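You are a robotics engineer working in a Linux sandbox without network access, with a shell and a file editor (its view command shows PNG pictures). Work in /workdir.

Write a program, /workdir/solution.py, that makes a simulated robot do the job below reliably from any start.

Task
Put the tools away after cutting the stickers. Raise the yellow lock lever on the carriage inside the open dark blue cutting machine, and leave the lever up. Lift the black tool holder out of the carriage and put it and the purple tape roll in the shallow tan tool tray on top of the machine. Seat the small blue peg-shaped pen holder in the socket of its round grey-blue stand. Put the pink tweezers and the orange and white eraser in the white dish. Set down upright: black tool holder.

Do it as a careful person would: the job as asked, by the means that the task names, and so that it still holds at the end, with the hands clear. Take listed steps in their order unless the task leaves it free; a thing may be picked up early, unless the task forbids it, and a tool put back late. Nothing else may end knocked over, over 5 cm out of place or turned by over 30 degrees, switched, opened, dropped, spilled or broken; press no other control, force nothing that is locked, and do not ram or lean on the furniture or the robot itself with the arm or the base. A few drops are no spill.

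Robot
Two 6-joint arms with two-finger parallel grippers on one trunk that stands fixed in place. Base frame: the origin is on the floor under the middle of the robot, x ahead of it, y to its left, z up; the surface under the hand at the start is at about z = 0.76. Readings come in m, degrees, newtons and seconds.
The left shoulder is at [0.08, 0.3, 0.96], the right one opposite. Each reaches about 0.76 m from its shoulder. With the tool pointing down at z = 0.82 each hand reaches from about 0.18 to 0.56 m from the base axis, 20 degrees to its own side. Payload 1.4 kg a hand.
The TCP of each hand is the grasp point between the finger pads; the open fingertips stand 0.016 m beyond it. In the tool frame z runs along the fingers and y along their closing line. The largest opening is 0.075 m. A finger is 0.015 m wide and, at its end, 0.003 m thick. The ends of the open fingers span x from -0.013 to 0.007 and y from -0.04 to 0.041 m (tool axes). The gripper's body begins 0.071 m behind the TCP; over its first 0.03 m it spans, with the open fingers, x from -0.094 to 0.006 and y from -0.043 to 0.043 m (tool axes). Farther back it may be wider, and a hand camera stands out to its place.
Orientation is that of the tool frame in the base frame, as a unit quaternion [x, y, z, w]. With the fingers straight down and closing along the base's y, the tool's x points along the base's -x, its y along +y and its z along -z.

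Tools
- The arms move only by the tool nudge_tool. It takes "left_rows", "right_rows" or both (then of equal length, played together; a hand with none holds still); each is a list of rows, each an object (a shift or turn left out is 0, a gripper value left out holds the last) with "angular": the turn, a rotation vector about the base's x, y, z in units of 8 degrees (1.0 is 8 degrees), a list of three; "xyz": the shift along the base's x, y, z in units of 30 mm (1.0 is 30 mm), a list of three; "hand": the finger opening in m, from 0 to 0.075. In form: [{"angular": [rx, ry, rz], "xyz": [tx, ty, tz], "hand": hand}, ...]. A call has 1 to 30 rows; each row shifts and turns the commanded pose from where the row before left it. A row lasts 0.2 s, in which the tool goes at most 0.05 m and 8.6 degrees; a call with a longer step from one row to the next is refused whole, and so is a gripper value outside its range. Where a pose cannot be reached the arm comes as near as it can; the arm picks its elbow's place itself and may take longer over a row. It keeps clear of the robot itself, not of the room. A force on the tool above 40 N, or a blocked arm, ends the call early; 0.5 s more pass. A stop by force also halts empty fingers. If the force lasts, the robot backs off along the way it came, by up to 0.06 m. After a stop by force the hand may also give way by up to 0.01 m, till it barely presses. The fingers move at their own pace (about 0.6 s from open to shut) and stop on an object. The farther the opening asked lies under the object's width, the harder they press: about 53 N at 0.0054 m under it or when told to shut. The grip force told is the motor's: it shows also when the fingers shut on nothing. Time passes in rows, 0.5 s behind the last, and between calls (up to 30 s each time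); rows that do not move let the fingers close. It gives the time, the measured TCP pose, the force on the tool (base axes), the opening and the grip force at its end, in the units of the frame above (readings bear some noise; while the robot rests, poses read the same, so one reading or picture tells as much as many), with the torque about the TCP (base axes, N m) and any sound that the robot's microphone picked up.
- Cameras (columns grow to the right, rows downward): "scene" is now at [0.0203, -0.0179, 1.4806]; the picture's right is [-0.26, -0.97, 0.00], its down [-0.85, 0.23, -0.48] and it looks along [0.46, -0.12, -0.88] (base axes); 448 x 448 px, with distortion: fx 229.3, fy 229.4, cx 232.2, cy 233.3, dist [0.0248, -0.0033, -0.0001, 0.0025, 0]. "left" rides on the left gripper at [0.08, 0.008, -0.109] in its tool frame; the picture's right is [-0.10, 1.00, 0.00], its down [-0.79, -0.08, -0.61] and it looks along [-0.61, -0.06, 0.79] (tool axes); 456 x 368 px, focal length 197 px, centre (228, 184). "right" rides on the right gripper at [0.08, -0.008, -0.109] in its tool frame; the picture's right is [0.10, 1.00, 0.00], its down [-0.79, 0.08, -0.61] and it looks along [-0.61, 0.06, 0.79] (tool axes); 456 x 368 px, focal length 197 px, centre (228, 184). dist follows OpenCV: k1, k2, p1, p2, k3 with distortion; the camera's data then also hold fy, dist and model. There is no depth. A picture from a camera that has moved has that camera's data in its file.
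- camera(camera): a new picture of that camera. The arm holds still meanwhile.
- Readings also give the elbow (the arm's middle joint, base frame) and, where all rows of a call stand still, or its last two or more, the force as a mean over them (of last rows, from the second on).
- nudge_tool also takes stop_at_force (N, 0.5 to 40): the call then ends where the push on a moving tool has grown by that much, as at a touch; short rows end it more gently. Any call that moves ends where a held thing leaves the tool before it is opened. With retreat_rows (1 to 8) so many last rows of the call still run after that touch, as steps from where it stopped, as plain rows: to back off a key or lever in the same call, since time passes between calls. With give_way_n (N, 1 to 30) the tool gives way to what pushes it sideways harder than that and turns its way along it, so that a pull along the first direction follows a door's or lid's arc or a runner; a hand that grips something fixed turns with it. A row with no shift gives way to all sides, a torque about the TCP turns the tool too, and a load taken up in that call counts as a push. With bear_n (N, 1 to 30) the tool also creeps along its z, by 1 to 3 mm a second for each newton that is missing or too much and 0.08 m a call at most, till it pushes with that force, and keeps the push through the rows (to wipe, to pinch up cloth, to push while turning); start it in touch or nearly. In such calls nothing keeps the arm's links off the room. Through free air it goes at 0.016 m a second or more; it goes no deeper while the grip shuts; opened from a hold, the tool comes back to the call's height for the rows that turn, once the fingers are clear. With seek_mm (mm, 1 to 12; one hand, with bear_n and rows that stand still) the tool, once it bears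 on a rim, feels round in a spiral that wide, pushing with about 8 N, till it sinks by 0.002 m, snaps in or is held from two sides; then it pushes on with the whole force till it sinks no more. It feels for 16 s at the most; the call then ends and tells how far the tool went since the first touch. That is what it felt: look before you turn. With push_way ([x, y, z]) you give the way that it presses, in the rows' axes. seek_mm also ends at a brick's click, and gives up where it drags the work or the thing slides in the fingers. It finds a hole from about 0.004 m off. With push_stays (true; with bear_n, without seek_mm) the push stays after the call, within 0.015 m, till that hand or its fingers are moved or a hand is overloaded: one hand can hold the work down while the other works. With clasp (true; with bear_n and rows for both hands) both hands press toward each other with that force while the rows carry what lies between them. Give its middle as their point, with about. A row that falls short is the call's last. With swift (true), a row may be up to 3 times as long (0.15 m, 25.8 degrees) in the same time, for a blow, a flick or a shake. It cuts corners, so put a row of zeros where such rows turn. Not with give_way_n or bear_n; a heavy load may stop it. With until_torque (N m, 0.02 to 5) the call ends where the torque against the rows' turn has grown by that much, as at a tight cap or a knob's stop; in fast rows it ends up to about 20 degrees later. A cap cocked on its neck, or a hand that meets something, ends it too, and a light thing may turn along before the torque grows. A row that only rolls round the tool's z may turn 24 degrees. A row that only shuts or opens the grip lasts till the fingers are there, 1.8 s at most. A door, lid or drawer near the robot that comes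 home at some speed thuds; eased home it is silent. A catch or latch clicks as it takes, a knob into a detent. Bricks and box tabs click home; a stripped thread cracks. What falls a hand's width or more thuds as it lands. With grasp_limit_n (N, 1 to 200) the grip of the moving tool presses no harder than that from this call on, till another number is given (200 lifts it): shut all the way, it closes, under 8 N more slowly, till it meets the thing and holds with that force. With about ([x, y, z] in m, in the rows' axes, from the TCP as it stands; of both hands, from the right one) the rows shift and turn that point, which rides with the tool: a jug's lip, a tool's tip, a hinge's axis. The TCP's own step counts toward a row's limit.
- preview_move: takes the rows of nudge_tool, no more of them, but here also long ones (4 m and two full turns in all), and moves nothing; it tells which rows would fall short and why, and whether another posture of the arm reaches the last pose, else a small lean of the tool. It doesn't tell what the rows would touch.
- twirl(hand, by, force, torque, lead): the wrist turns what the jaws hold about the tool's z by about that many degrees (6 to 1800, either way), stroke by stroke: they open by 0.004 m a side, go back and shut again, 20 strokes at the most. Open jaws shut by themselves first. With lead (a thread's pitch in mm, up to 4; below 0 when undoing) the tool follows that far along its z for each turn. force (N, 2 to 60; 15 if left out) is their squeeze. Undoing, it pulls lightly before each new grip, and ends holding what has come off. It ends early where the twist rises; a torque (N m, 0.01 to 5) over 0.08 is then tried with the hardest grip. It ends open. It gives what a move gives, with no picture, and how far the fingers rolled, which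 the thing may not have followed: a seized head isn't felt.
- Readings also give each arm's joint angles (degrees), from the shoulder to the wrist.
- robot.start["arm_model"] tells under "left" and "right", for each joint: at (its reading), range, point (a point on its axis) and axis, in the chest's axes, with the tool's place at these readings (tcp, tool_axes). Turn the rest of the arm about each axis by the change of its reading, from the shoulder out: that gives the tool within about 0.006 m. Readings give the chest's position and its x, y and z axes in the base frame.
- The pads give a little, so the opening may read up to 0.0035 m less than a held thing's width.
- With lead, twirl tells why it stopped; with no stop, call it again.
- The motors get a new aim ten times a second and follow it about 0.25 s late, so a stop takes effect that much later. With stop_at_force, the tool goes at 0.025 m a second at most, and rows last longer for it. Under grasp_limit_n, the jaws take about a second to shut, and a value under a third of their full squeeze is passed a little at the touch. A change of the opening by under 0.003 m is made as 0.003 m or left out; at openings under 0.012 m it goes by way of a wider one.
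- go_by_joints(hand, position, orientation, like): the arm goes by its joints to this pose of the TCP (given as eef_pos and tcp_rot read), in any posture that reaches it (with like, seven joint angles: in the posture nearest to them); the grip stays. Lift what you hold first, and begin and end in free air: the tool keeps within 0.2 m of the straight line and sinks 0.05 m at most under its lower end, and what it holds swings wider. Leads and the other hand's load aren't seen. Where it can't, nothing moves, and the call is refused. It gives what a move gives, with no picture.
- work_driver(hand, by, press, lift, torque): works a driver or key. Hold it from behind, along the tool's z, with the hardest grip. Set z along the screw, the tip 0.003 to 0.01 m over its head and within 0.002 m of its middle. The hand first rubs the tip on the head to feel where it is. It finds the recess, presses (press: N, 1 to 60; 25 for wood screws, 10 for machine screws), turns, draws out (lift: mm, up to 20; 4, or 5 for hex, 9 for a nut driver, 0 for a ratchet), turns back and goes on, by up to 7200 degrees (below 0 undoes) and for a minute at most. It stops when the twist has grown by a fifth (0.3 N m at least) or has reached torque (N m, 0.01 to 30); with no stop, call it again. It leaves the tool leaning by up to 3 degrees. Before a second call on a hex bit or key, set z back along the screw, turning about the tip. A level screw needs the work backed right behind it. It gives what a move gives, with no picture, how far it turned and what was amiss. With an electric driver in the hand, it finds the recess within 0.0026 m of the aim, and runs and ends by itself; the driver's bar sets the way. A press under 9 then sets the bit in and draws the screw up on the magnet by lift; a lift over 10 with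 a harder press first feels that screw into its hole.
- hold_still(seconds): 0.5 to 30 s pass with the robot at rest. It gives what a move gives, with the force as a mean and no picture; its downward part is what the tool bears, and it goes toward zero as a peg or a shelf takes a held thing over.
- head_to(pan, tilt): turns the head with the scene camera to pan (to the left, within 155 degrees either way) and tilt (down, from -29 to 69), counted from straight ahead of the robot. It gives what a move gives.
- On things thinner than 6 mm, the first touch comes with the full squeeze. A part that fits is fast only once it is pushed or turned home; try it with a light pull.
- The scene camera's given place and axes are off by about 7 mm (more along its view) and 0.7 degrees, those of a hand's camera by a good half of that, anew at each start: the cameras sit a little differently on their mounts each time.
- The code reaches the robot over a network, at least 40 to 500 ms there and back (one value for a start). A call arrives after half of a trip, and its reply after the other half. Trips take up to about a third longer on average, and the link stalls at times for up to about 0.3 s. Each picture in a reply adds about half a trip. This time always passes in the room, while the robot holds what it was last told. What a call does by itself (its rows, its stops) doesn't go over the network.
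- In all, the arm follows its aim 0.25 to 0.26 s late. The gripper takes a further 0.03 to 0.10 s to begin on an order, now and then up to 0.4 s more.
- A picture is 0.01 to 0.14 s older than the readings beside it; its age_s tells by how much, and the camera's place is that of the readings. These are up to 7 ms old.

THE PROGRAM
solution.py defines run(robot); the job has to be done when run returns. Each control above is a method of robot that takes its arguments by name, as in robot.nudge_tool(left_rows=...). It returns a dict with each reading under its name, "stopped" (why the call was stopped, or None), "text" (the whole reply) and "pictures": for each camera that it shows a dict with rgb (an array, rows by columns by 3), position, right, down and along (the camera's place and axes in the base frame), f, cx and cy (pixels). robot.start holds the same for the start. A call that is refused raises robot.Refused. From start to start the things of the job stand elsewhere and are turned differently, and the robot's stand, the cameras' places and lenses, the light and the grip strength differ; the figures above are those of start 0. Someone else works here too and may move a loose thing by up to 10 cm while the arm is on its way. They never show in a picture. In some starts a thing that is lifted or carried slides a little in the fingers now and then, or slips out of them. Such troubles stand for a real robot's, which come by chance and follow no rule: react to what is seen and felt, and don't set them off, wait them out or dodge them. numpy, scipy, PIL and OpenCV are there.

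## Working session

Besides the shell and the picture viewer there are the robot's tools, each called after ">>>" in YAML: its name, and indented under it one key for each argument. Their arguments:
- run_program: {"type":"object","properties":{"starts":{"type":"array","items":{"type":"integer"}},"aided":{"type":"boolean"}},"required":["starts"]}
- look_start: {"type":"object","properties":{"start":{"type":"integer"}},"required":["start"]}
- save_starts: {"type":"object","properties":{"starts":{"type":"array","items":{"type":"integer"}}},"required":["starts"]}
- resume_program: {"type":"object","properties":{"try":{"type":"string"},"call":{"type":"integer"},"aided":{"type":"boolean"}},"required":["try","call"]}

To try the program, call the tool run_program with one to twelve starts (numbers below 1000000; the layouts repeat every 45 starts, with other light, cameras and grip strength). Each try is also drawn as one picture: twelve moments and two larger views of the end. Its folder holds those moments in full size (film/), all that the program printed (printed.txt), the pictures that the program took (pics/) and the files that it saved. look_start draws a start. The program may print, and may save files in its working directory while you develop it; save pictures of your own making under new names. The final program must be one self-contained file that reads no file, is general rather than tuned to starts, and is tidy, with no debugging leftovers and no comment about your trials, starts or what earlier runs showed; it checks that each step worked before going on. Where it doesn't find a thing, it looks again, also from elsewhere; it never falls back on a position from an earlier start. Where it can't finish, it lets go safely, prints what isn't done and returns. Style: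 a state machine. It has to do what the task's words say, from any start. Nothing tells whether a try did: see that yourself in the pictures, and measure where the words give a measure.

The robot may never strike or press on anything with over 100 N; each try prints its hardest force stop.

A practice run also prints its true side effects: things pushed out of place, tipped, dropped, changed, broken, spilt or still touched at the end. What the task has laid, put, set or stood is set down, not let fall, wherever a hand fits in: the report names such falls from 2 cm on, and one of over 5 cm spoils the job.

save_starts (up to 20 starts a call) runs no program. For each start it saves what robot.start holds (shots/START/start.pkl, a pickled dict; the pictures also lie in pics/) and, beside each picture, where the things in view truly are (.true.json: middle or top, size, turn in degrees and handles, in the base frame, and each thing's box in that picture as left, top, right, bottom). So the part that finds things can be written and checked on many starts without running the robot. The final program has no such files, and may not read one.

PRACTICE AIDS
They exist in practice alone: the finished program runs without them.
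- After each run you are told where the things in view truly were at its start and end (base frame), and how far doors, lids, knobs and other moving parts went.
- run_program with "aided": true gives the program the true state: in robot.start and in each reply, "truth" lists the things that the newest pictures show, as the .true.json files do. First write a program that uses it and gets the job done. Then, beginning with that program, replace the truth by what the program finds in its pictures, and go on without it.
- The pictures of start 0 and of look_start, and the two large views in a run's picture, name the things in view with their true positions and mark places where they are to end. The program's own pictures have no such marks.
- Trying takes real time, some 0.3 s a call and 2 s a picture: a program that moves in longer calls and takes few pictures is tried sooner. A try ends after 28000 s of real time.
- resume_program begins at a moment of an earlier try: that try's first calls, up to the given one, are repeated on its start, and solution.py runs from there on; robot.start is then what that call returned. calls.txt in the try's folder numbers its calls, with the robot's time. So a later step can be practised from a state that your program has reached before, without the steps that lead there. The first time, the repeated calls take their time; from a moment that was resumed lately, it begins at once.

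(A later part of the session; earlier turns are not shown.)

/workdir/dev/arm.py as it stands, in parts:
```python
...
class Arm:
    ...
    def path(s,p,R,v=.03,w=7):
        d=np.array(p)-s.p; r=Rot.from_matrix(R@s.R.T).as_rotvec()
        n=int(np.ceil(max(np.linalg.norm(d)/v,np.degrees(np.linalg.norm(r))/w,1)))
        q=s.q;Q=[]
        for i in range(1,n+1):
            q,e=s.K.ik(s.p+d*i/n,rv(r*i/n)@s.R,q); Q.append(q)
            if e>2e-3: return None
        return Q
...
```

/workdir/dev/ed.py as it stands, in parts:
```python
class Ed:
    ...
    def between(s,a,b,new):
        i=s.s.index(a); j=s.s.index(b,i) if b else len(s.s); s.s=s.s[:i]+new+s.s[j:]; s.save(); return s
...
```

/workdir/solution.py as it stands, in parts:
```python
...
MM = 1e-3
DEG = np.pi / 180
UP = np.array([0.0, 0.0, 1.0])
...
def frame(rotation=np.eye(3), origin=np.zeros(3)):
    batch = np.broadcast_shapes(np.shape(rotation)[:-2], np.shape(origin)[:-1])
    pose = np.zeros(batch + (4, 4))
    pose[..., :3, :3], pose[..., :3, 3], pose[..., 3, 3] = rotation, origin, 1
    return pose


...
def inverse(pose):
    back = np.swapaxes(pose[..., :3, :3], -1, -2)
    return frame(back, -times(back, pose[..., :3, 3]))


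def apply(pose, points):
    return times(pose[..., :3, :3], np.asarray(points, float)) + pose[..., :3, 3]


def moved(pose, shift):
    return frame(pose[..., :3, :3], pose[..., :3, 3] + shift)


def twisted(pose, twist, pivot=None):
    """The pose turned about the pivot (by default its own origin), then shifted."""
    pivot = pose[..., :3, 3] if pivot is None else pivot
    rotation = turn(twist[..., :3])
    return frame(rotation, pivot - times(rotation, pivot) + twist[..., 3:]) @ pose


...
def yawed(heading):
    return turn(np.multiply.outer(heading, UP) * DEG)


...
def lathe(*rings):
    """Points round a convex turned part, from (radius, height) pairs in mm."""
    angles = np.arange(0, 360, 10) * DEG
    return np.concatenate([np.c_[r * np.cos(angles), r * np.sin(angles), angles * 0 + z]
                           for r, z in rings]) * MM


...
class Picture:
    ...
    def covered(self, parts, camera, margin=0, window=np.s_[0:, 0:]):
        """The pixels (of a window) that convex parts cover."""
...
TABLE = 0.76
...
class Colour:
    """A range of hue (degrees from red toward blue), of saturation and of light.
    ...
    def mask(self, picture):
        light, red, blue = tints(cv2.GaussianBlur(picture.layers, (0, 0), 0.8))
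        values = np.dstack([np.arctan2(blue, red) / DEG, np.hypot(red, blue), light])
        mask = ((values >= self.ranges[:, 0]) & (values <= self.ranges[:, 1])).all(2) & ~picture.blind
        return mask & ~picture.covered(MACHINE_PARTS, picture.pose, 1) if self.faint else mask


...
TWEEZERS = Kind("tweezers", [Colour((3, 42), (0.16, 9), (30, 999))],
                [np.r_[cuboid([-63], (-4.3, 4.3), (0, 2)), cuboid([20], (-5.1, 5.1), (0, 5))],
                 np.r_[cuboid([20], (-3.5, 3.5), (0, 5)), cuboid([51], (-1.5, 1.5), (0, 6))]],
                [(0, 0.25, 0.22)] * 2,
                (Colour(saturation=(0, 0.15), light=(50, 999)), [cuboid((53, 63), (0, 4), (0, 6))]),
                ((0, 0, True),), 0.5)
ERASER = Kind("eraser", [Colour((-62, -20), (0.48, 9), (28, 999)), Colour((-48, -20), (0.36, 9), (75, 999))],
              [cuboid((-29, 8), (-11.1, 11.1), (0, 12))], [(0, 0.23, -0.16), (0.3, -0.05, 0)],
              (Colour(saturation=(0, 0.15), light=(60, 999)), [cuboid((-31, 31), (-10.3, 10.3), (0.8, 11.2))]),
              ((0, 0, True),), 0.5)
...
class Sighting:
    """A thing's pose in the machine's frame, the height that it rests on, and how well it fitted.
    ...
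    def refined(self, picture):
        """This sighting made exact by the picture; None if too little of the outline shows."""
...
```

```bash
cd /workdir && cat src/p4_arm.py; cat dev/tail.py
```

```text
# ---------------------------------------------------------------- the arms

class Setback(Exception):
    """A step did not go as planned."""


class Arm:
    """One arm, steered by where its hand truly is in the machine's frame.

    The joint readings are off by some degrees. A Kalman filter learns those errors
    from the hand camera's views of the machine: six joint offsets, a twist of the
    hand, a shift of the shoulder, and six joint plays that fade as the arm moves on.
    """

    JOINTS = [0, 1, 3, 4, 5, 6]
    FRICTION = np.array([0.22, 0.8, 0.5, 0.45, 0.28, 0.3]) * DEG
    LASTING = np.r_[np.array([0.8, 0.4, 0.4, 2.2, 1.6, 2.6, 0.25, 0.25, 0.25]) * DEG,
                    np.array([0.7, 0.7, 0.7, 12, 12, 3]) * MM]
    PLAY = np.array([0.16, 0.1, 0.15, 0.15, 0.2, 0.15]) * DEG
    STRAIGHTEST_ELBOW = 21 * DEG
    # The readings trail an elbow that is nearly straight, so at these angles it bends so little in a row.
    ELBOW_PACE = np.array([(24, 30, 36, 44), (0.25, 0.5, 1.5, 9)]) * DEG

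    def __init__(self, robot, side):
        self.robot, self.side = robot, side
        self.sign = 1 if side == "left" else -1
        model = robot.start["arm_model"][side]
        self.chest = frame(np.array(robot.start["chest axes"]).T, robot.start["chest position"])
        self.zero = np.radians(model["at"])[self.JOINTS]
        self.limits = np.radians(model["range"])[self.JOINTS].T
        self.limits[0, 2] = max(self.limits[0, 2], self.STRAIGHTEST_ELBOW)
        self.axes = unit(model["axis"])[self.JOINTS]
        self.hubs = np.array(model["point"])[self.JOINTS]
        self.tool = frame(Rotation.from_matrix(np.array(model["tool_axes"]).T).as_matrix(), model["tcp"])
        self.base = np.eye(4)
        self.errors = np.zeros(21)
        self.doubt = np.diag(np.r_[self.LASTING, self.PLAY] ** 2)
        self.lag = np.array([-self.FRICTION, self.FRICTION])
        self.take_readings(robot.start)
        self.command = self.seen_at = self.angles
        self.mount = inverse(self.read_pose) @ Picture(robot.start["pictures"][side], 1).pose
        self.cast = np.ones(3)
        self.load = None
        self.oriented, self.clicks = False, 0

    # kinematics

    def chain(self, angles, base):
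        """The tool's pose by the readings, its twist for each joint, and the joints' places."""
        pose, axes, hubs = frame(origin=np.zeros(angles.shape[:-1] + (3,))) @ base @ self.chest, [], []
        rotations = turn(self.axes * (angles - self.zero)[..., None])
        links = frame(rotations, self.hubs - times(rotations, self.hubs))
        for joint in range(6):
            axes.append(times(pose[..., :3, :3], self.axes[joint]))
            hubs.append(apply(pose, self.hubs[joint]))
            pose = pose @ links[..., joint, :, :]
        pose, axes, hubs = pose @ self.tool, np.stack(axes, -2), np.stack(hubs, -2)
        swing = np.cross(axes, pose[..., None, :3, 3] - hubs)
        return pose, np.swapaxes(np.concatenate([axes, swing], -1), -1, -2), hubs

    def as_read(self, angles):
        return self.chain(angles, np.eye(4))[:2]

    def as_true(self, angles):
        """The tool's estimated true pose, its twist for each joint, and for each error."""
        pose, jacobian, hubs = self.chain(angles, self.base)
        effect = np.zeros(angles.shape[:-1] + (6, 21))
        effect[..., :6] = jacobian
        effect[..., :3, 6:9] = effect[..., 3:, 9:12] = pose[..., :3, :3]
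        effect[..., 3:, 12:15] = np.eye(3)
        effect[..., 15:] = jacobian * self.fading(angles)[..., None, None]
        overhang = apply(pose, [-0.03, 0, -0.125])[..., None, :] - hubs[..., 3:5, :]
        sag = 0.12 * np.einsum("...ij,...ji->...j", jacobian[..., :3, 3:5], np.cross(UP, overhang))
        return twisted(pose, effect @ self.errors + times(jacobian[..., 3:5], sag)), jacobian, effect

    def fading(self, angles):
        return np.exp(-np.linalg.norm(angles - self.seen_at, axis=-1) / (25 * DEG))

    def solve(self, poses, start=None, model=None, margin=2 * DEG, lever=0.2, elbow=0):
        """Joint angles for poses, and whether they reach them. The lever weighs turns against shifts."""
        angles = np.broadcast_to(self.angles if start is None else start, poses.shape[:-2] + (6,))
        low, high = self.limits + [[margin], [-margin]]
        low[2] = max(low[2], elbow)
        weight = np.array([lever, lever, lever, 1, 1, 1])
        for _ in range(25):
            pose, jacobian = (model or self.as_true)(angles)[:2]
            miss, jacobian = twist_between(pose, poses) * weight, jacobian * weight[:, None]
            if abs(miss).max() < 1e-5:
                break
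            pull = times(np.swapaxes(jacobian, -1, -2), miss)
            free = np.where(pull > 0, angles < high, angles > low)
            jacobian = jacobian * free[..., None, :]
            normal = np.swapaxes(jacobian, -1, -2) @ jacobian
            damping = 2e-5 + 0.2 * np.linalg.norm(miss, axis=-1)[..., None, None] ** 2
            step = np.linalg.solve(normal + damping * np.eye(6), (pull * free)[..., None])[..., 0]
            angles = np.clip(angles + step / np.maximum(1, abs(step).max(-1, keepdims=True) / 0.4), low, high)
        return angles, np.linalg.norm(miss, axis=-1) < 0.5 * MM

    def reach(self, poses, start=None, slack=1):
        """Joint angles for poses; where one is just out of reach, the tool's lean gives way."""
        angles, reached = self.solve(poses, start)
        if not reached.all():
            angles = self.solve(poses, angles, lever=0.03)[0]
            miss = twist_between(self.as_true(angles)[0], poses)
            trace("  stretch", abs(miss.reshape(-1, 6)).max(0) * ([1 / DEG] * 3 + [1e3] * 3))  # dev
            if abs(miss[..., :3]).max() > slack * 12 * DEG or abs(miss[..., 3:]).max() > slack * 4 * MM:
                raise Setback(f"the {self.side} arm can't reach there")
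        return angles

    def facing(self, poses):
        """An easy posture turned toward each pose, to start solving from."""
        x, y, _ = np.moveaxis(apply(inverse(self.base @ self.chest) @ poses, WRIST) - self.hubs[0], -1, 0)
        return self.zero + np.multiply.outer(np.arctan2(y, x) * self.axes[0, 2] - self.zero[0], np.eye(6)[0])

    def strain(self, angles):
        """A cost that grows near the joints' limits and near a stretched or singular posture."""
        margins = np.minimum(angles - self.limits[0], self.limits[1] - angles)
        jacobian = self.as_read(angles)[1] * np.array([0.2, 0.2, 0.2, 1, 1, 1])[:, None]
        weakest = np.linalg.svd(jacobian, compute_uv=False)[..., -1]
        return 5 * np.exp(-margins / (6 * DEG)).sum(-1) + (0.04 / (weakest + 1e-3)) ** 2

    @property
    def shoulder(self):
        return apply(self.base @ self.chest, self.hubs[0] + (self.hubs[1] - self.hubs[0]) * UP)

    @property
    def pose(self):
        return self.as_true(self.angles)[0]

    def take_readings(self, reply):
        side = self.side
        rotation = Rotation.from_quat(reply[side + "_tcp_rot"]).as_matrix()
        self.read_pose = frame(rotation, reply[side + "_eef_pos"])
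        read = np.radians(reply[side + "_joint angles"])[self.JOINTS]
        self.angles = self.solve(self.read_pose, read, self.as_read, -20 * DEG)[0]
        self.opening = reply[side + "_gripper_width"]

    # seeing

    def picture(self):
        picture = Picture(self.robot.camera(camera=self.side)["pictures"][self.side], self.cast)
        picture.blind = picture.covered(hand_parts(self.opening), self.mount, 3)
        return picture

    def calibrate_camera(self):
        """Finds the camera's place on the hand from the open fingers against a light background."""
        shot = self.robot.camera(camera=self.side)["pictures"][self.side]
        self.cast = colour_cast(shot["rgb"])
        match = search(finger_edges(self.opening), Picture(shot, self.cast), self.mount,
                       doubt_of(0.3, 4), self.mount[:3, 3])
        if match.score > 0.8:
            self.mount = match.camera
        return match.score > 0.8

    def take_bearings(self, picture):
        """Corrects the hand's pose by the machine's edges in the picture; tells if they were found."""
        keep = np.r_[np.ones(15), np.full(6, self.fading(self.angles))]
        self.errors, self.seen_at = self.errors * keep, self.angles
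        self.doubt = self.doubt * np.outer(keep, keep) + np.diag(
            np.r_[0.03 * self.LASTING, self.PLAY * np.sqrt(1.1 - keep[15:] ** 2)] ** 2)
        pose, _, effect = self.as_true(self.angles)
        doubt = effect @ self.doubt @ effect.T
        match = Match(MACHINE, picture, pose @ self.mount, doubt, pose[:3, 3])
        if match.score < 0.8 or np.trace(doubt[:3, :3]) > DEG ** 2:
            match = search(MACHINE, picture, pose @ self.mount, doubt * 1.5, pose[:3, 3])
        self.last_match = match  # dev
        if match.score < 0.6 or match.count * match.score ** 2 < 25:
            return False
        gain = self.doubt @ effect.T @ np.linalg.inv(doubt)
        left = np.linalg.inv(np.linalg.inv(doubt) + match.information)
        self.errors = self.errors + gain @ match.twist
        self.doubt = self.doubt - gain @ (doubt - left) @ gain.T
        return True

    def look(self):
        """A picture with the camera's true pose in the machine's frame."""
        picture = self.picture()
        if self.load:
            picture.blind |= picture.covered(self.load.kind.parts, inverse(self.load.pose) @ self.mount, 4)
        before = self.pose  # dev
        picture.sure = self.take_bearings(picture)
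        trace("  look", self.side, picture.sure, "%.2f" % self.last_match.score, self.last_match.count, fmt(before, self.pose))  # dev
        self.oriented |= picture.sure
        picture.pose = self.pose @ self.mount
        note_look(self, picture)  # dev
        return picture

    # moving

    def nudge(self, rows, **options):
        reply = self.robot.nudge_tool(**{self.side + "_rows": rows}, **options)
        self.take_readings(reply)
        self.clicks += "click" in (reply.get("heard") or "")
        note_move(self)  # dev
        if reply["stopped"]:
            self.command = self.angles
            raise Setback(f"the {self.side} arm was stopped: {reply['stopped']}")
        return reply

    def follow(self, path, learn=True):
        """Goes through joint angles, one a row, leading each joint by what its friction takes."""
        lead, anchor, commands = self.command - self.angles, self.angles, [self.command]
        resting, driven = 0.8 * self.lag + 0.2 * self.lag.mean(0), np.zeros((2, 6), bool)
        for angles in path:
            ways = np.array([anchor - angles, angles - anchor]) > 0.08 * DEG
            moving = ways.any(0)
            lead = np.where(moving, (self.lag * ways).sum(0), np.clip(lead, *resting))
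            anchor, driven = np.where(moving, angles, anchor), np.where(moving, ways, driven)
            commands.append(anchor + lead)
        complete = self.play(np.array(commands), np.r_[self.angles[2], path[:, 2]])
        behind = anchor - self.angles
        if not complete or learn and abs(behind).max() > 4.5 * DEG:
            trace("  resync", np.degrees(behind))  # dev
            self.command = self.angles + lead
        elif learn:
            self.lag += (0.2 * driven.any(0) + 0.25 * driven) * np.clip(behind, -self.FRICTION / 2, self.FRICTION / 2)

    def play(self, commands, elbows):
        """Sends commanded joint angles as rows that are short and slow enough; tells if none fell short."""
        poses = self.as_read(commands)[0]
        steps = twist_between(poses[:-1], poses[1:])
        sizes = np.c_[np.linalg.norm(steps.reshape(-1, 2, 3), axis=2) / [8.3 * DEG, 0.048],
                      abs(np.diff(elbows)) / np.interp(np.minimum(elbows[1:], elbows[:-1]), *self.ELBOW_PACE)]
        rows = [as_row(step / parts) for step, parts in zip(steps, 1 + sizes.max(1).astype(int)) for _ in range(parts)]
        rows += [{}] * (6 if elbows[-3:].min() < 33 * DEG else 0)
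        replies = [self.nudge(rows[first:first + 30]) for first in range(0, len(rows), 30)]
        self.command = commands[-1]
        return not any("out of reach" in reply["text"] for reply in replies)

    def glide(self, *poses, speed=0.08, learn=True, slack=1):
        """Goes along straight lines through poses, easing in and out."""
        corners = np.array([self.pose, *poses])
        steps = twist_between(corners[:-1], corners[1:])
        lengths = np.maximum(np.linalg.norm(steps[:, 3:], axis=1), 0.2 * np.linalg.norm(steps[:, :3], axis=1))
        run = np.r_[0, np.cumsum(lengths + 1e-9)]
        place = np.interp(eased(run[-1] / speed) * run[-1], run, np.arange(len(run)))
        leg = np.minimum(place.astype(int), len(steps) - 1)
        self.follow(self.reach(twisted(corners[leg], steps[leg] * (place - leg)[:, None]), slack=slack), learn)

    def retreat(self, pose, speed):
        """Goes toward a pose in free air as straight as the joints allow."""
        self.glide(pose, speed=speed, learn=False, slack=5)

    def settle(self, pose, tolerance=1 * MM):
        """Corrects the last millimetres in free air; tells if the hand has at least come close."""
        for slack in (1, 1, 1, 2, 2, 2):
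            if not self.is_near(pose, slack * tolerance):
                self.glide(pose, speed=0.02)
        return self.is_near(pose, 8 * MM)

    def is_near(self, pose, distance):
        return np.linalg.norm(pose[:3, 3] - self.pose[:3, 3]) < distance

    def sink(self, pose, tolerance, speed=0.012):
        """Goes down slowly to the pose; tells if nothing kept the hand above it."""
        self.glide(pose, speed=speed, learn=False)
        trace("  sink", fmt(pose, self.pose))  # dev
        return self.pose[2, 3] - pose[2, 3] < tolerance

    def touch_down(self, pose, beyond):
        """Sinks to the pose, and at most that much farther, until something bears the hand."""
        for depth in np.arange(2 * MM, beyond + MM, 3 * MM):
            if not self.sink(moved(pose, -depth * UP), 3.5 * MM):
                break

    def swing(self, *postures):
        """Goes through joint angles at an even pace."""
        corners = np.array([self.angles, *postures])
        pace = np.array([3.0, 3.0, 2.5, 1.6, 1.6, 1.6])
        run = np.r_[0, np.cumsum((abs(np.diff(corners, axis=0)) * pace).max(1) + 1e-9)]
        times_of = eased(run[-1] * 1.2) * run[-1]
        self.follow(np.array([np.interp(times_of, run, column) for column in corners.T]).T)

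    def relax(self):
        """Takes all lead out of the command, so that the hand stays put when contact changes."""
        self.play(np.linspace(self.command, self.angles, 3), np.full(3, self.angles[2]))

    def holds(self):
        return self.load is not None and self.load.grip.fits(self.opening)

    def fingers(self, opening, force=200):
        self.nudge([{"hand": float(opening)}, {}], grasp_limit_n=force)


def as_row(twist):
    return {"angular": (twist[:3] / (8 * DEG)).tolist(), "xyz": (twist[3:] / 0.03).tolist()}


def eased(seconds):
    """The share of a move that is done after each row."""
    count = int(np.ceil(seconds * 1.3 / 0.2)) + 1
    speed = np.minimum(1, np.minimum(np.arange(count) + 1, (count - np.arange(count)) * 0.6) / max(1, count / 4))
    return np.cumsum(speed) / speed.sum()


# ---- development only
import pickle as _pickle, time as _time
np.set_printoptions(precision=1, suppress=True, linewidth=170)
_R = None
NAMES = {HOLDER:'contour holder',TAPE:'washi tape',PEN:'pen holder',TWEEZERS:'craft tweezers',ERASER:'eraser',STAND:'holder stand',DISH:'sorting dish'}
class _Rec:
    def __init__(s, robot):
        s._r=robot; s.start=robot.start; s.Refused=robot.Refused; s.L=[('start',{},robot.start)]; s.truth={}; s.t=0; s.M=None; s.old=[]
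        import os
        if os.path.exists('/workdir/dev/replay.txt'):
            r,n=open('/workdir/dev/replay.txt').read().split(); s.old=_pickle.load(open(f'/workdir/runs/{r}/log.pkl','rb'))[:int(n)+1]; s.start=s.old[0][2]; s.L=[s.old[0]]
        import json
        s.midway=json.load(open('/workdir/dev/faults.json')).get('midway')
        if s.midway:
            s.start=_pickle.load(open(f'/workdir/shots/{s.midway}/start.pkl','rb')); s.L=[('start',{},s.start)]; s.note(robot.start)
        s.note(s.start); s.out=open('out.txt','w'); s.job=None
    def note(s,o):
        s.fresh=[]
        for t in o.get('truth',[]) or []:
            if 'centre' in t or 'centre' not in s.truth.get(t['name'],{}): s.truth[t['name']]=t; s.fresh.append(t['name'])
        h=s.truth.get('craft plotter')
        if h and 'centre' in h and s.M is None:
            a=np.radians(h['yaw']+90); s.M=frame(yawed(h['yaw']+90),np.array([*h['centre'][:2],0])-yawed(h['yaw']+90)@[.032,0,0])
    def fault(s,n,kw):
        import os,json
        if 'faults' not in s.__dict__:
            F=json.load(open('/workdir/dev/faults.json')) if os.path.exists('/workdir/dev/faults.json') else {}
            s.faults=dict(F.get(os.getcwd().split('start')[-1].split('/')[0],F.get('any',{})))
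        a=s.job and s.job.arm
        if n=='nudge_tool' and a and a.load and a.load.kind.name in s.faults:
            k=a.load.kind.name; s.faults[k]-=1
            if s.faults[k]<=0:
                R=kw[a.side+'_rows']; R=R[:max(1,int(round(len(R)*(1+s.faults.pop(k)))))]
                s._r.nudge_tool(**{a.side+'_rows':R})
                s._r.nudge_tool(**{a.side+'_rows':[{'hand':min(.075,a.opening+.02)},{},{}]}); o=s._r.nudge_tool(**{a.side+'_rows':[{'hand':0.},{},{},{}]})
                trace('INJECT drop',k,apply(a.base,o[a.side+'_eef_pos'])*1e3); o['stopped']='dropped'
                return o
        return getattr(s._r,n)(**kw)
    def __getattr__(s,n):
        def f(**kw):
            if len(s.L)<len(s.old):
                assert s.old[len(s.L)][0]==n,(len(s.L),n,s.old[len(s.L)][0]); o=s.old[len(s.L)][2]
                if isinstance(o,str): s.L.append((n,kw,o)); raise s.Refused(o)
            else:
                try: o=s.fault(n,kw)
                except s.Refused as e: s.L.append((n,kw,str(e))); raise
            s.L.append((n,kw,o)); s.note(o); s.t=o.get('t',s.t)
            if 'heard' in o.get('text',''): trace('  heard',o['text'].split('heard')[1][:60].strip())
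            if n=='camera' and s.job and s.job.arm and s.job.arm.side==kw['camera']:
                a=s.job.arm; o['est']=dict(mount=a.mount,load=a.load and (a.load.kind.name,a.load.pose),cast=a.cast,pose=a.pose,opening=a.opening)
                if a.load and NAMES[a.load.kind] in s.fresh and s.M is not None:
                    t=s.truth[NAMES[a.load.kind]]; P=a.pose@a.load.pose; e=Sighting(a.load.kind,P,0,0).middle-apply(inverse(s.M),t['centre'])
                    trace('  load err',e*1e3,'tilt est %.1f true'%np.degrees(np.arccos(min(1,P[2,2]))),t['tilt'],'w %.1f'%(a.opening*1e3))
            return o
        return f
def trace(*a):
    if _R: print('%3d %4.0f'%(len(_R.L)-1,_R.t),*a,file=_R.out,flush=True)
def note_look(a,p):
    if _R and 'est' in _R.L[-1][2]: _R.L[-1][2]['est'].update(pose=a.pose,sure=p.sure,load=a.load and (a.load.kind.name,a.load.pose))
def note_move(a):
    if _R and a.load and NAMES[a.load.kind] in _R.fresh and _R.M is not None and 'centre' in _R.truth[NAMES[a.load.kind]]:
        t=_R.truth[NAMES[a.load.kind]]; P=a.pose@a.load.pose; e=np.r_[a.pose[:3,:3].T@(apply(inverse(_R.M),t['centre'])-Sighting(a.load.kind,P,0,0).middle)*1e3,t['tilt']-np.degrees(np.arccos(min(1,P[2,2])))]
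        if abs(e-getattr(a.load,"was",0)).max()>6: trace('  SLIDE? tool xyz, tilt',e,'w %.1f'%(a.opening*1e3))
        a.load.was=e
def fmt(a,b): return twist_between(a,b)*([1/DEG]*3+[1e3]*3)
def describe(P):
    z=P[:3,2]; h=np.degrees(np.arctan2(-P[0,1],P[1,1])); l=np.degrees(np.arctan2(z[:2]@[np.cos(h*DEG),np.sin(h*DEG)],-z[2])); return '%.0f/%.0f'%(h,l)+('/r%.0f'%np.degrees(np.arcsin(P[2,1])) if abs(P[2,1])>.05 else '')
def trace_thing(job,s):
    t=_R.truth.get(NAMES[s.kind]) if _R else None; e=''
    if t and _R.M is not None and ('centre' in t or 'top' in t): e='err %s'%((s.middle-apply(inverse(_R.M),t.get('centre',t.get('top'))))[:2]*1e3)
    trace('  saw',s.kind.name,'%.2f'%s.score+'*'*s.exact,np.round(s.middle*1e3).astype(int),'hd %.0f'%heading_of(s.pose),'' if s.upright else 'LYING','' if s.shape is s.kind else 'EDGE',e)
def drill(job,name,count,seed=0):
    import os
    kind=[k for k in CHORES if k.name==name][0]; rng=np.random.default_rng(int(os.getcwd().split('start')[-1].split('/')[0])+seed)
    real=job.choose; left=[count]; home=[]
    if kind is not HOLDER: job.done={LEVER,*CHORES}-{kind}
    def topple():
        job.chore=kind; job.done.discard(kind); job.tries.clear(); job.failures.clear(); left[0]-=1; th=job.things[kind]
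        for _ in range(300):
            if kind is HOLDER:
                p=np.array([(-.03,rng.uniform(-.05,.1),.792),(rng.uniform(-.19,-.07),rng.uniform(-.05,.2),COVER_TOP),(rng.uniform(-.19,-.07),rng.uniform(-.05,.2),COVER_TOP),(.07,rng.uniform(.03,.17),TRAY_FLOOR)][rng.integers(4)]); break
            p=(home[0]+yawed(rng.uniform(0,360))@[rng.uniform(.02,.09),0,0])*[1,1,0]+TABLE*UP
            if -.335<p[0] and (p[0]<-.24 or abs(p[1])>.27+.038*(p[0]>-.1)) and all(apart(p,o.middle)>.045+o.kind.radius for o in job.things.values() if o.kind is not kind): break
        plan=None
        while plan is None:
            T=frame(turn(yawed(rng.uniform(0,360))@[rng.uniform(18,30)*DEG,0,0]),p+rng.uniform(.008,.025)*UP)@frame(yawed(np.arange(0,360,10)))
            plan=plan_grasp(job.arms,th,PEG_GRIPS,(T,np.zeros(36)),job.obstacles(),job.obstacles(),[])
        job.plan=plan; job.use(plan.arm,th.middle); job.travel(raised(job.arm,job.grasp_pose(),.06)); job.arm.look()
        if th.in_sleeve: job.extract()
        else:
            job.arm.fingers(.04); job.arm.glide(job.grasp_pose(),speed=.04); job.arm.look(); job.arm.settle(job.grasp_pose()); job.close_on_thing(); job.arm.glide(moved(job.arm.pose,.045*UP),speed=.03)
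        job.hover((T,np.zeros(36))); job.arm.glide(job.release,speed=.04); job.arm.load=None; job.arm.fingers(.06); job.arm.retreat(withdrawn(job.arm.pose,.05),.06)
        trace('INJECT topple',p*1e3); job.lose(kind,p)
        return job.survey
    def choose():
        if kind in job.things and not home: home.append(job.things[kind].middle)
        if kind is HOLDER:
            job.done|=set(CHORES)-{kind}
            if LEVER not in job.done: return real()
        if left[0] and kind in job.things and (kind in job.done or left[0]==count and job.things[kind].upright):
            if kind is PEN and kind in job.done:
                s=job.things[STAND].pose[:3,3]; job.things[PEN]=Sighting(PEN,frame(origin=s+4*MM*UP),TABLE+4*MM,1,True)
            return topple
        return real()
    job.choose=choose; job.run()
def run(robot):
    global _R
    _R=_Rec(robot); t0=_time.process_time()
    try:
        _R.job=Job(_R)
        import json,os
        F=json.load(open('/workdir/dev/faults.json'))
        if _R.midway:
            for a in _R.job.arms: a.take_readings(robot.start); a.command=a.seen_at=a.angles
        if _R.midway: _R.job.tries.update([TWEEZERS,ERASER])
        if 'drill' in F: drill(_R.job,*F['drill'])
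        else:
            if os.getcwd().split('start')[-1].split('/')[0] in F.get('giveup',{}):
                global MOST_SETBACKS
                MOST_SETBACKS=1; name=F['giveup'][os.getcwd().split('start')[-1].split('/')[0]]; job=_R.job; real=job.hover
                def hover(t):
                    ok=real(t)
                    if job.chore.name==name: raise Setback('INJECT give up')
                    return ok
                job.hover=hover
            if os.getcwd().split('start')[-1].split('/')[0] in F.get('blind',[]):
                global stands_in_tray
                stands_in_tray=lambda *a: False
            _R.job.run()
    except Exception:
        import traceback; trace(traceback.format_exc()); raise
    finally:
        trace('cpu %.0f'%(_time.process_time()-t0))
        if _R.M is not None:
            for k,n in NAMES.items():
                t=_R.truth.get(n,{})
                if 'centre' in t: trace('last',n,np.round(apply(inverse(_R.M),t['centre'])*1e3),t.get('tilt'))
        _pickle.dump(_R.L,open('log.pkl','wb'))
```

```bash
cd /workdir && sed -n 1,100p src/p2_pictures.py; grep -n "def is_upright" -A3 src/*.py; grep -n "def twisted" -A10 src/p1*.py; cat dev/sum.sh; cat dev/ed.py
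```

```text
# ---------------------------------------------------------------- pictures

def colour_cast(rgb):
    """The camera's gain in each colour, from the bright parts of a picture that have its prevailing tint."""
    pixels = np.asarray(rgb, float).reshape(-1, 3) + 1
    pixels = pixels[pixels.max(1) < 250]
    light = pixels.mean(1)
    shares = pixels / light[:, None]
    prevailing = np.median(shares[light >= np.percentile(light, 75)], axis=0)
    grey = np.ptp(shares / prevailing, axis=1) < 0.25
    return np.median(shares[grey & (light >= np.percentile(light[grey], 60))], axis=0)


def sample(image, pixels):
    flat = pixels.reshape(-1, 2).astype(np.float32)
    grid = np.r_[flat, np.zeros((1024 - len(flat) % 1024, 2), np.float32)].reshape(-1, 1024, 2)
    values = cv2.remap(image, grid, None, cv2.INTER_LINEAR, borderMode=cv2.BORDER_REPLICATE)
    depth = image.shape[2:]
    return values.reshape(-1, *depth)[:len(flat)].reshape(pixels.shape[:-1] + depth)


class Picture:
    """A picture as three layers (light, red - green, blue - green), with its camera."""

    def __init__(self, shot, cast):
        rgb = (np.asarray(shot["rgb"]) / cast).astype(np.float32)
        self.layers = np.dstack([rgb.mean(2), rgb[..., 0] - rgb[..., 1], rgb[..., 2] - rgb[..., 1]])
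        axes = Rotation.from_matrix(np.c_[shot["right"], shot["down"], shot["along"]])
        self.pose = frame(axes.as_matrix(), shot["position"])
        self.focal = np.array([shot["f"], shot.get("fy", shot["f"])])
        self.centre = np.array([shot["cx"], shot["cy"]]) - 0.5
        self.distortion = np.array(shot.get("dist", np.zeros(5)), float)
        self.blind = np.zeros(rgb.shape[:2], bool)
        self.sure = True

    def pixels(self, points, camera):
        """Where points fall, given the camera's pose in their frame; far off if behind it."""
        local = (points - camera[:3, 3]) @ camera[:3, :3]
        flat = np.clip(local[..., :2] / np.maximum(local[..., 2:], 1e-4), -3, 3)
        if self.distortion.any():
            k1, k2, p1, p2, k3 = self.distortion
            x, y = np.moveaxis(np.clip(flat, -1.6, 1.6), -1, 0)
            r = x * x + y * y
            radial = 1 + r * (k1 + r * (k2 + r * k3))
            flat = np.stack([x * radial + 2 * p1 * x * y + p2 * (r + 2 * x * x),
                             y * radial + 2 * p2 * x * y + p1 * (r + 2 * y * y)], -1)
        return flat * self.focal + self.centre

    def hits(self, pixel, height):
        """Where the ray through a pixel meets a level plane."""
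        flat = cv2.undistortPoints(np.float64([[(pixel - self.centre) / self.focal]]), np.eye(3), self.distortion)
        ray = self.pose[:3, :3] @ np.r_[flat.ravel(), 1]
        distance = (height - self.pose[2, 3]) / (ray[2] or 1e-9)
        return self.pose[:3, 3] + ray * (distance if distance > 0 else 1e3)

    def shows(self, pixels, border=3):
        size = np.array(self.blind.shape[::-1])
        inside = ((pixels > border) & (pixels < size - 1 - border)).all(-1)
        index = np.where(inside[..., None], pixels + 0.5, 0).astype(int)
        return inside & ~self.blind[index[..., 1], index[..., 0]]

    def grazes(self, point, angle=15):
        """Whether the point is seen from too low down to tell how far away it is."""
        return unit(self.pose[:3, 3] - point)[2] < np.sin(angle * DEG)

    def covered(self, parts, camera, margin=0, window=np.s_[0:, 0:]):
        """The pixels (of a window) that convex parts cover."""
        mask = np.zeros(self.blind[window].shape, np.uint8)
        for part in parts:
            part = part[apply(inverse(camera), part)[:, 2] > 0.01]
            if len(part) > 2:
                pixels = self.pixels(part, camera) - [window[1].start, window[0].start]
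                cv2.fillConvexPoly(mask, cv2.convexHull(np.round(pixels * 8).astype(np.int32)), 1, shift=3)
        return cv2.dilate(mask, np.ones((2 * margin + 1,) * 2, np.uint8)) > 0

    def without(self, parts):
        """A copy that is blind where convex parts lie."""
        rest = copy(self)
        rest.blind = self.blind | self.covered(parts, self.pose, 2)
        return rest


class Edges:
    """Straight edges of a body, each with the contrast expected across it.

    A row holds both ends in mm, the contrast in the three layers, and 1 for a
    thin line or 0 for a step. The blocks are boxes that may hide the edges.
    """

    def __init__(self, rows, blocks=()):
        rows = np.array(rows, float)
        self.start, self.end = rows[:, :3] * MM, rows[:, 3:6] * MM
        self.contrast, self.thin = rows[:, 6:9], rows[:, 9] > 0
        self.blocks = np.reshape(blocks, (-1, 2, 3)) * MM

    def samples(self, picture, camera, gap):
        """Visible points about a gap (pixels) apart: edge numbers, places, normals in the picture."""
        points = np.linspace(self.start, self.end, 120, axis=1)
src/p1_geometry.py:96:def is_upright(pose):
src/p1_geometry.py-97-    return pose[2, 2] > 0.9
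src/p1_geometry.py-98-
src/p1_geometry.py-99-
70:def twisted(pose, twist, pivot=None):
71-    """The pose turned about the pivot (by default its own origin), then shifted."""
72-    pivot = pose[..., :3, 3] if pivot is None else pivot
73-    rotation = turn(twist[..., :3])
74-    return frame(rotation, pivot - times(rotation, pivot) + twist[..., 3:]) @ pose
75-
76-
77-def twist_between(start, end):
78-    rotation = end[..., :3, :3] @ np.swapaxes(start[..., :3, :3], -1, -2)
79-    vector = Rotation.from_matrix(rotation.reshape(-1, 3, 3)).as_rotvec()
80-    return np.concatenate([vector.reshape(rotation.shape[:-1]), end[..., :3, 3] - start[..., :3, 3]], -1)
# usage: sum.sh RUNPREFIX
for d in /workdir/runs/$1_start*; do echo "--- ${d##*/}: $(grep -h "SETBACK\|INJECT\|SLIDE\|resync\|heard\|Error\|cpu\|== put_aside\|== hunt" $d/out.txt | sed 's/  */ /g; s/SLIDE? tool xyz, tilt/SL/; s/^ //' | cut -d' ' -f1,3- | cut -c1-90 | tr '\n' ';' | cut -c1-${2:-700})"; done
class Ed:
    def __init__(s,n):
        import glob; s.p=glob.glob(f'/workdir/src/p{n}_*.py')[0] if isinstance(n,int) else n; s.s=open(s.p).read()
    def rep(s,a,b):
        assert s.s.count(a)==1,(s.s.count(a),a); s.s=s.s.replace(a,b); s.save(); return s
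    def between(s,a,b,new):
        i=s.s.index(a); j=s.s.index(b,i) if b else len(s.s); s.s=s.s[:i]+new+s.s[j:]; s.save(); return s
    def save(s): open(s.p,'w').write(s.s)
```

```bash
cd /workdir && cp -r src src_bak13 && cp solution.py /tmp/final_053.py && python - <<'E'
import sys; sys.path.insert(0,'dev')
from ed import Ed
e=Ed(5)
e.between('def seen_in_dish(',None,'''def colour_in_dish(kind, picture, dish):
    """Where the thing's colour, even if paled by the white round it, shows inside the dish's rim; and that inside."""
    inside = picture.covered([apply(dish.pose, lathe((55, 40)))], picture.pose) & ~picture.blind
    hue, saturation, light = kind.colours[0].ranges
    return Colour(hue + [-8, 8], saturation * [0.55, 1], light).mask(picture) & inside, inside


def seen_in_dish(kind, picture, dish):
    resting = moved(dish.pose, 0.015 * UP)
    area = np.mean([picture.covered([apply(resting @ frame(yawed(heading)), kind.coloured)], picture.pose).sum()
                    for heading in (0, 45, 90, 135)])
    return colour_in_dish(kind, picture, dish)[0].sum() > (0.07 if kind is TWEEZERS else 0.2) * area


def sighting_in_dish(kind, pictures, dish, poses):
    """Where the thing lies in the dish: the one of the poses that covers its colour best, refined."""
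    views = []
    for picture in pictures:
        colour, inside = colour_in_dish(kind, picture, dish)
        x, y, width, height = cv2.boundingRect(inside.astype(np.uint8))
        window = np.s_[y:y + height + 1, x:x + width + 1]
        hidden = colour_in_dish(TWEEZERS if kind is ERASER else ERASER, picture, dish)[0]
        views.append((picture, window, colour[window], (inside & ~hidden)[window]))

    def fit(pose):
        overlaps = []
        for picture, window, colour, open_view in views:
            drawn = picture.covered([kind.coloured], inverse(pose) @ picture.pose, window=window) & open_view
            overlaps.append((drawn & colour).sum() / max((drawn | colour).sum(), 1))
        return np.mean(overlaps)

    pose = max(poses, key=fit)
    for size in (1, 1, 1, 0.5, 0.5, 0.25):
        axes = np.diag(np.r_[0, 0, 6 * DEG, 4 * MM, 4 * MM, 3 * MM])[1:]
        axes[0, :3] = 5 * DEG * pose[:3, 1]
        steps = np.array(list(product((0, -size, size), repeat=5))) @ axes
        pose = max(twisted(pose, steps, apply(pose, kind.middle)), key=fit)
    return Sighting(kind, pose, TABLE, fit(pose), True)
''')
E
python dev/build.py && cat dev/build.py | head -30; ls dev; ls runs/050_start*/log.pkl | head -20 | tr '\n' ' '
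```

```text
2279 lines
import glob,sys
src=''.join(open(f).read() for f in sorted(glob.glob('/workdir/src/p*.py')))
if sys.argv[1:]==['final']: src=''.join(l for l in src.splitlines(True) if not l.rstrip().endswith('# dev'))
else: src+=open('/workdir/dev/tail.py').read()
compile(src,'solution.py','exec'); open('/workdir/solution.py','w').write(src); print(len(src.splitlines()),'lines')
__pycache__
arm.py
ba.py
ba2.py
ba4.pkl
black.pkl
build.py
core.py
data.py
dish.pkl
ed.py
ends.py
f.sh
faults.json
g.sh
grip.py
grip2.py
harness.py
holder.pkl
hough.py
jan.py
kin.py
lag.npy
lib.py
lying.pkl
mach.py
model.pkl
mont.py
mounts.pkl
ortho.py
pics.py
reach.py
rows.pkl
rows2.pkl
rp.py
sfm.py
show.py
sim.py
sum.sh
t1.py
t10.py
t11.py
t12.py
t13.py
t14.py
t15.py
t16.py
t17.py
t18.py
t19.py
t2.py
t20.py
t21.py
t22.py
t23.py
t24.py
t25.py
t26.py
t27.py
t28.py
t29.py
t3.py
t30.py
t31.py
t32.py
t33.py
t34.py
t35.py
t36.py
t4.py
t40.py
t41.py
t42.py
t43.py
t44.py
t45.py
t46.py
t47.py
t48.py
t49.py
t5.py
t50.py
t51.py
t52.py
t53.py
t54.py
t6.py
t60.py
t61.py
t62.py
t7.py
t70.py
t71.py
t72.py
t73.py
t74.py
t75.py
t76.py
t77.py
t78.py
t79.py
t8.py
t80.py
t81.py
t82.py
t9.py
t90.py
t91.py
t92.py
t93.py
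t94.py
t95.py
t96.py
t_edge.py
tab.py
tail.py
tray.pkl
truth.py
upright.pkl
vis.py
runs/050_start0/log.pkl runs/050_start1/log.pkl runs/050_start3/log.pkl runs/050_start36/log.pkl runs/050_start37/log.pkl runs/050_start38/log.pkl runs/050_start39/log.pkl runs/050_start40/log.pkl runs/050_start41/log.pkl runs/050_start42/log.pkl runs/050_start43/log.pkl runs/050_start44/log.pkl 
```

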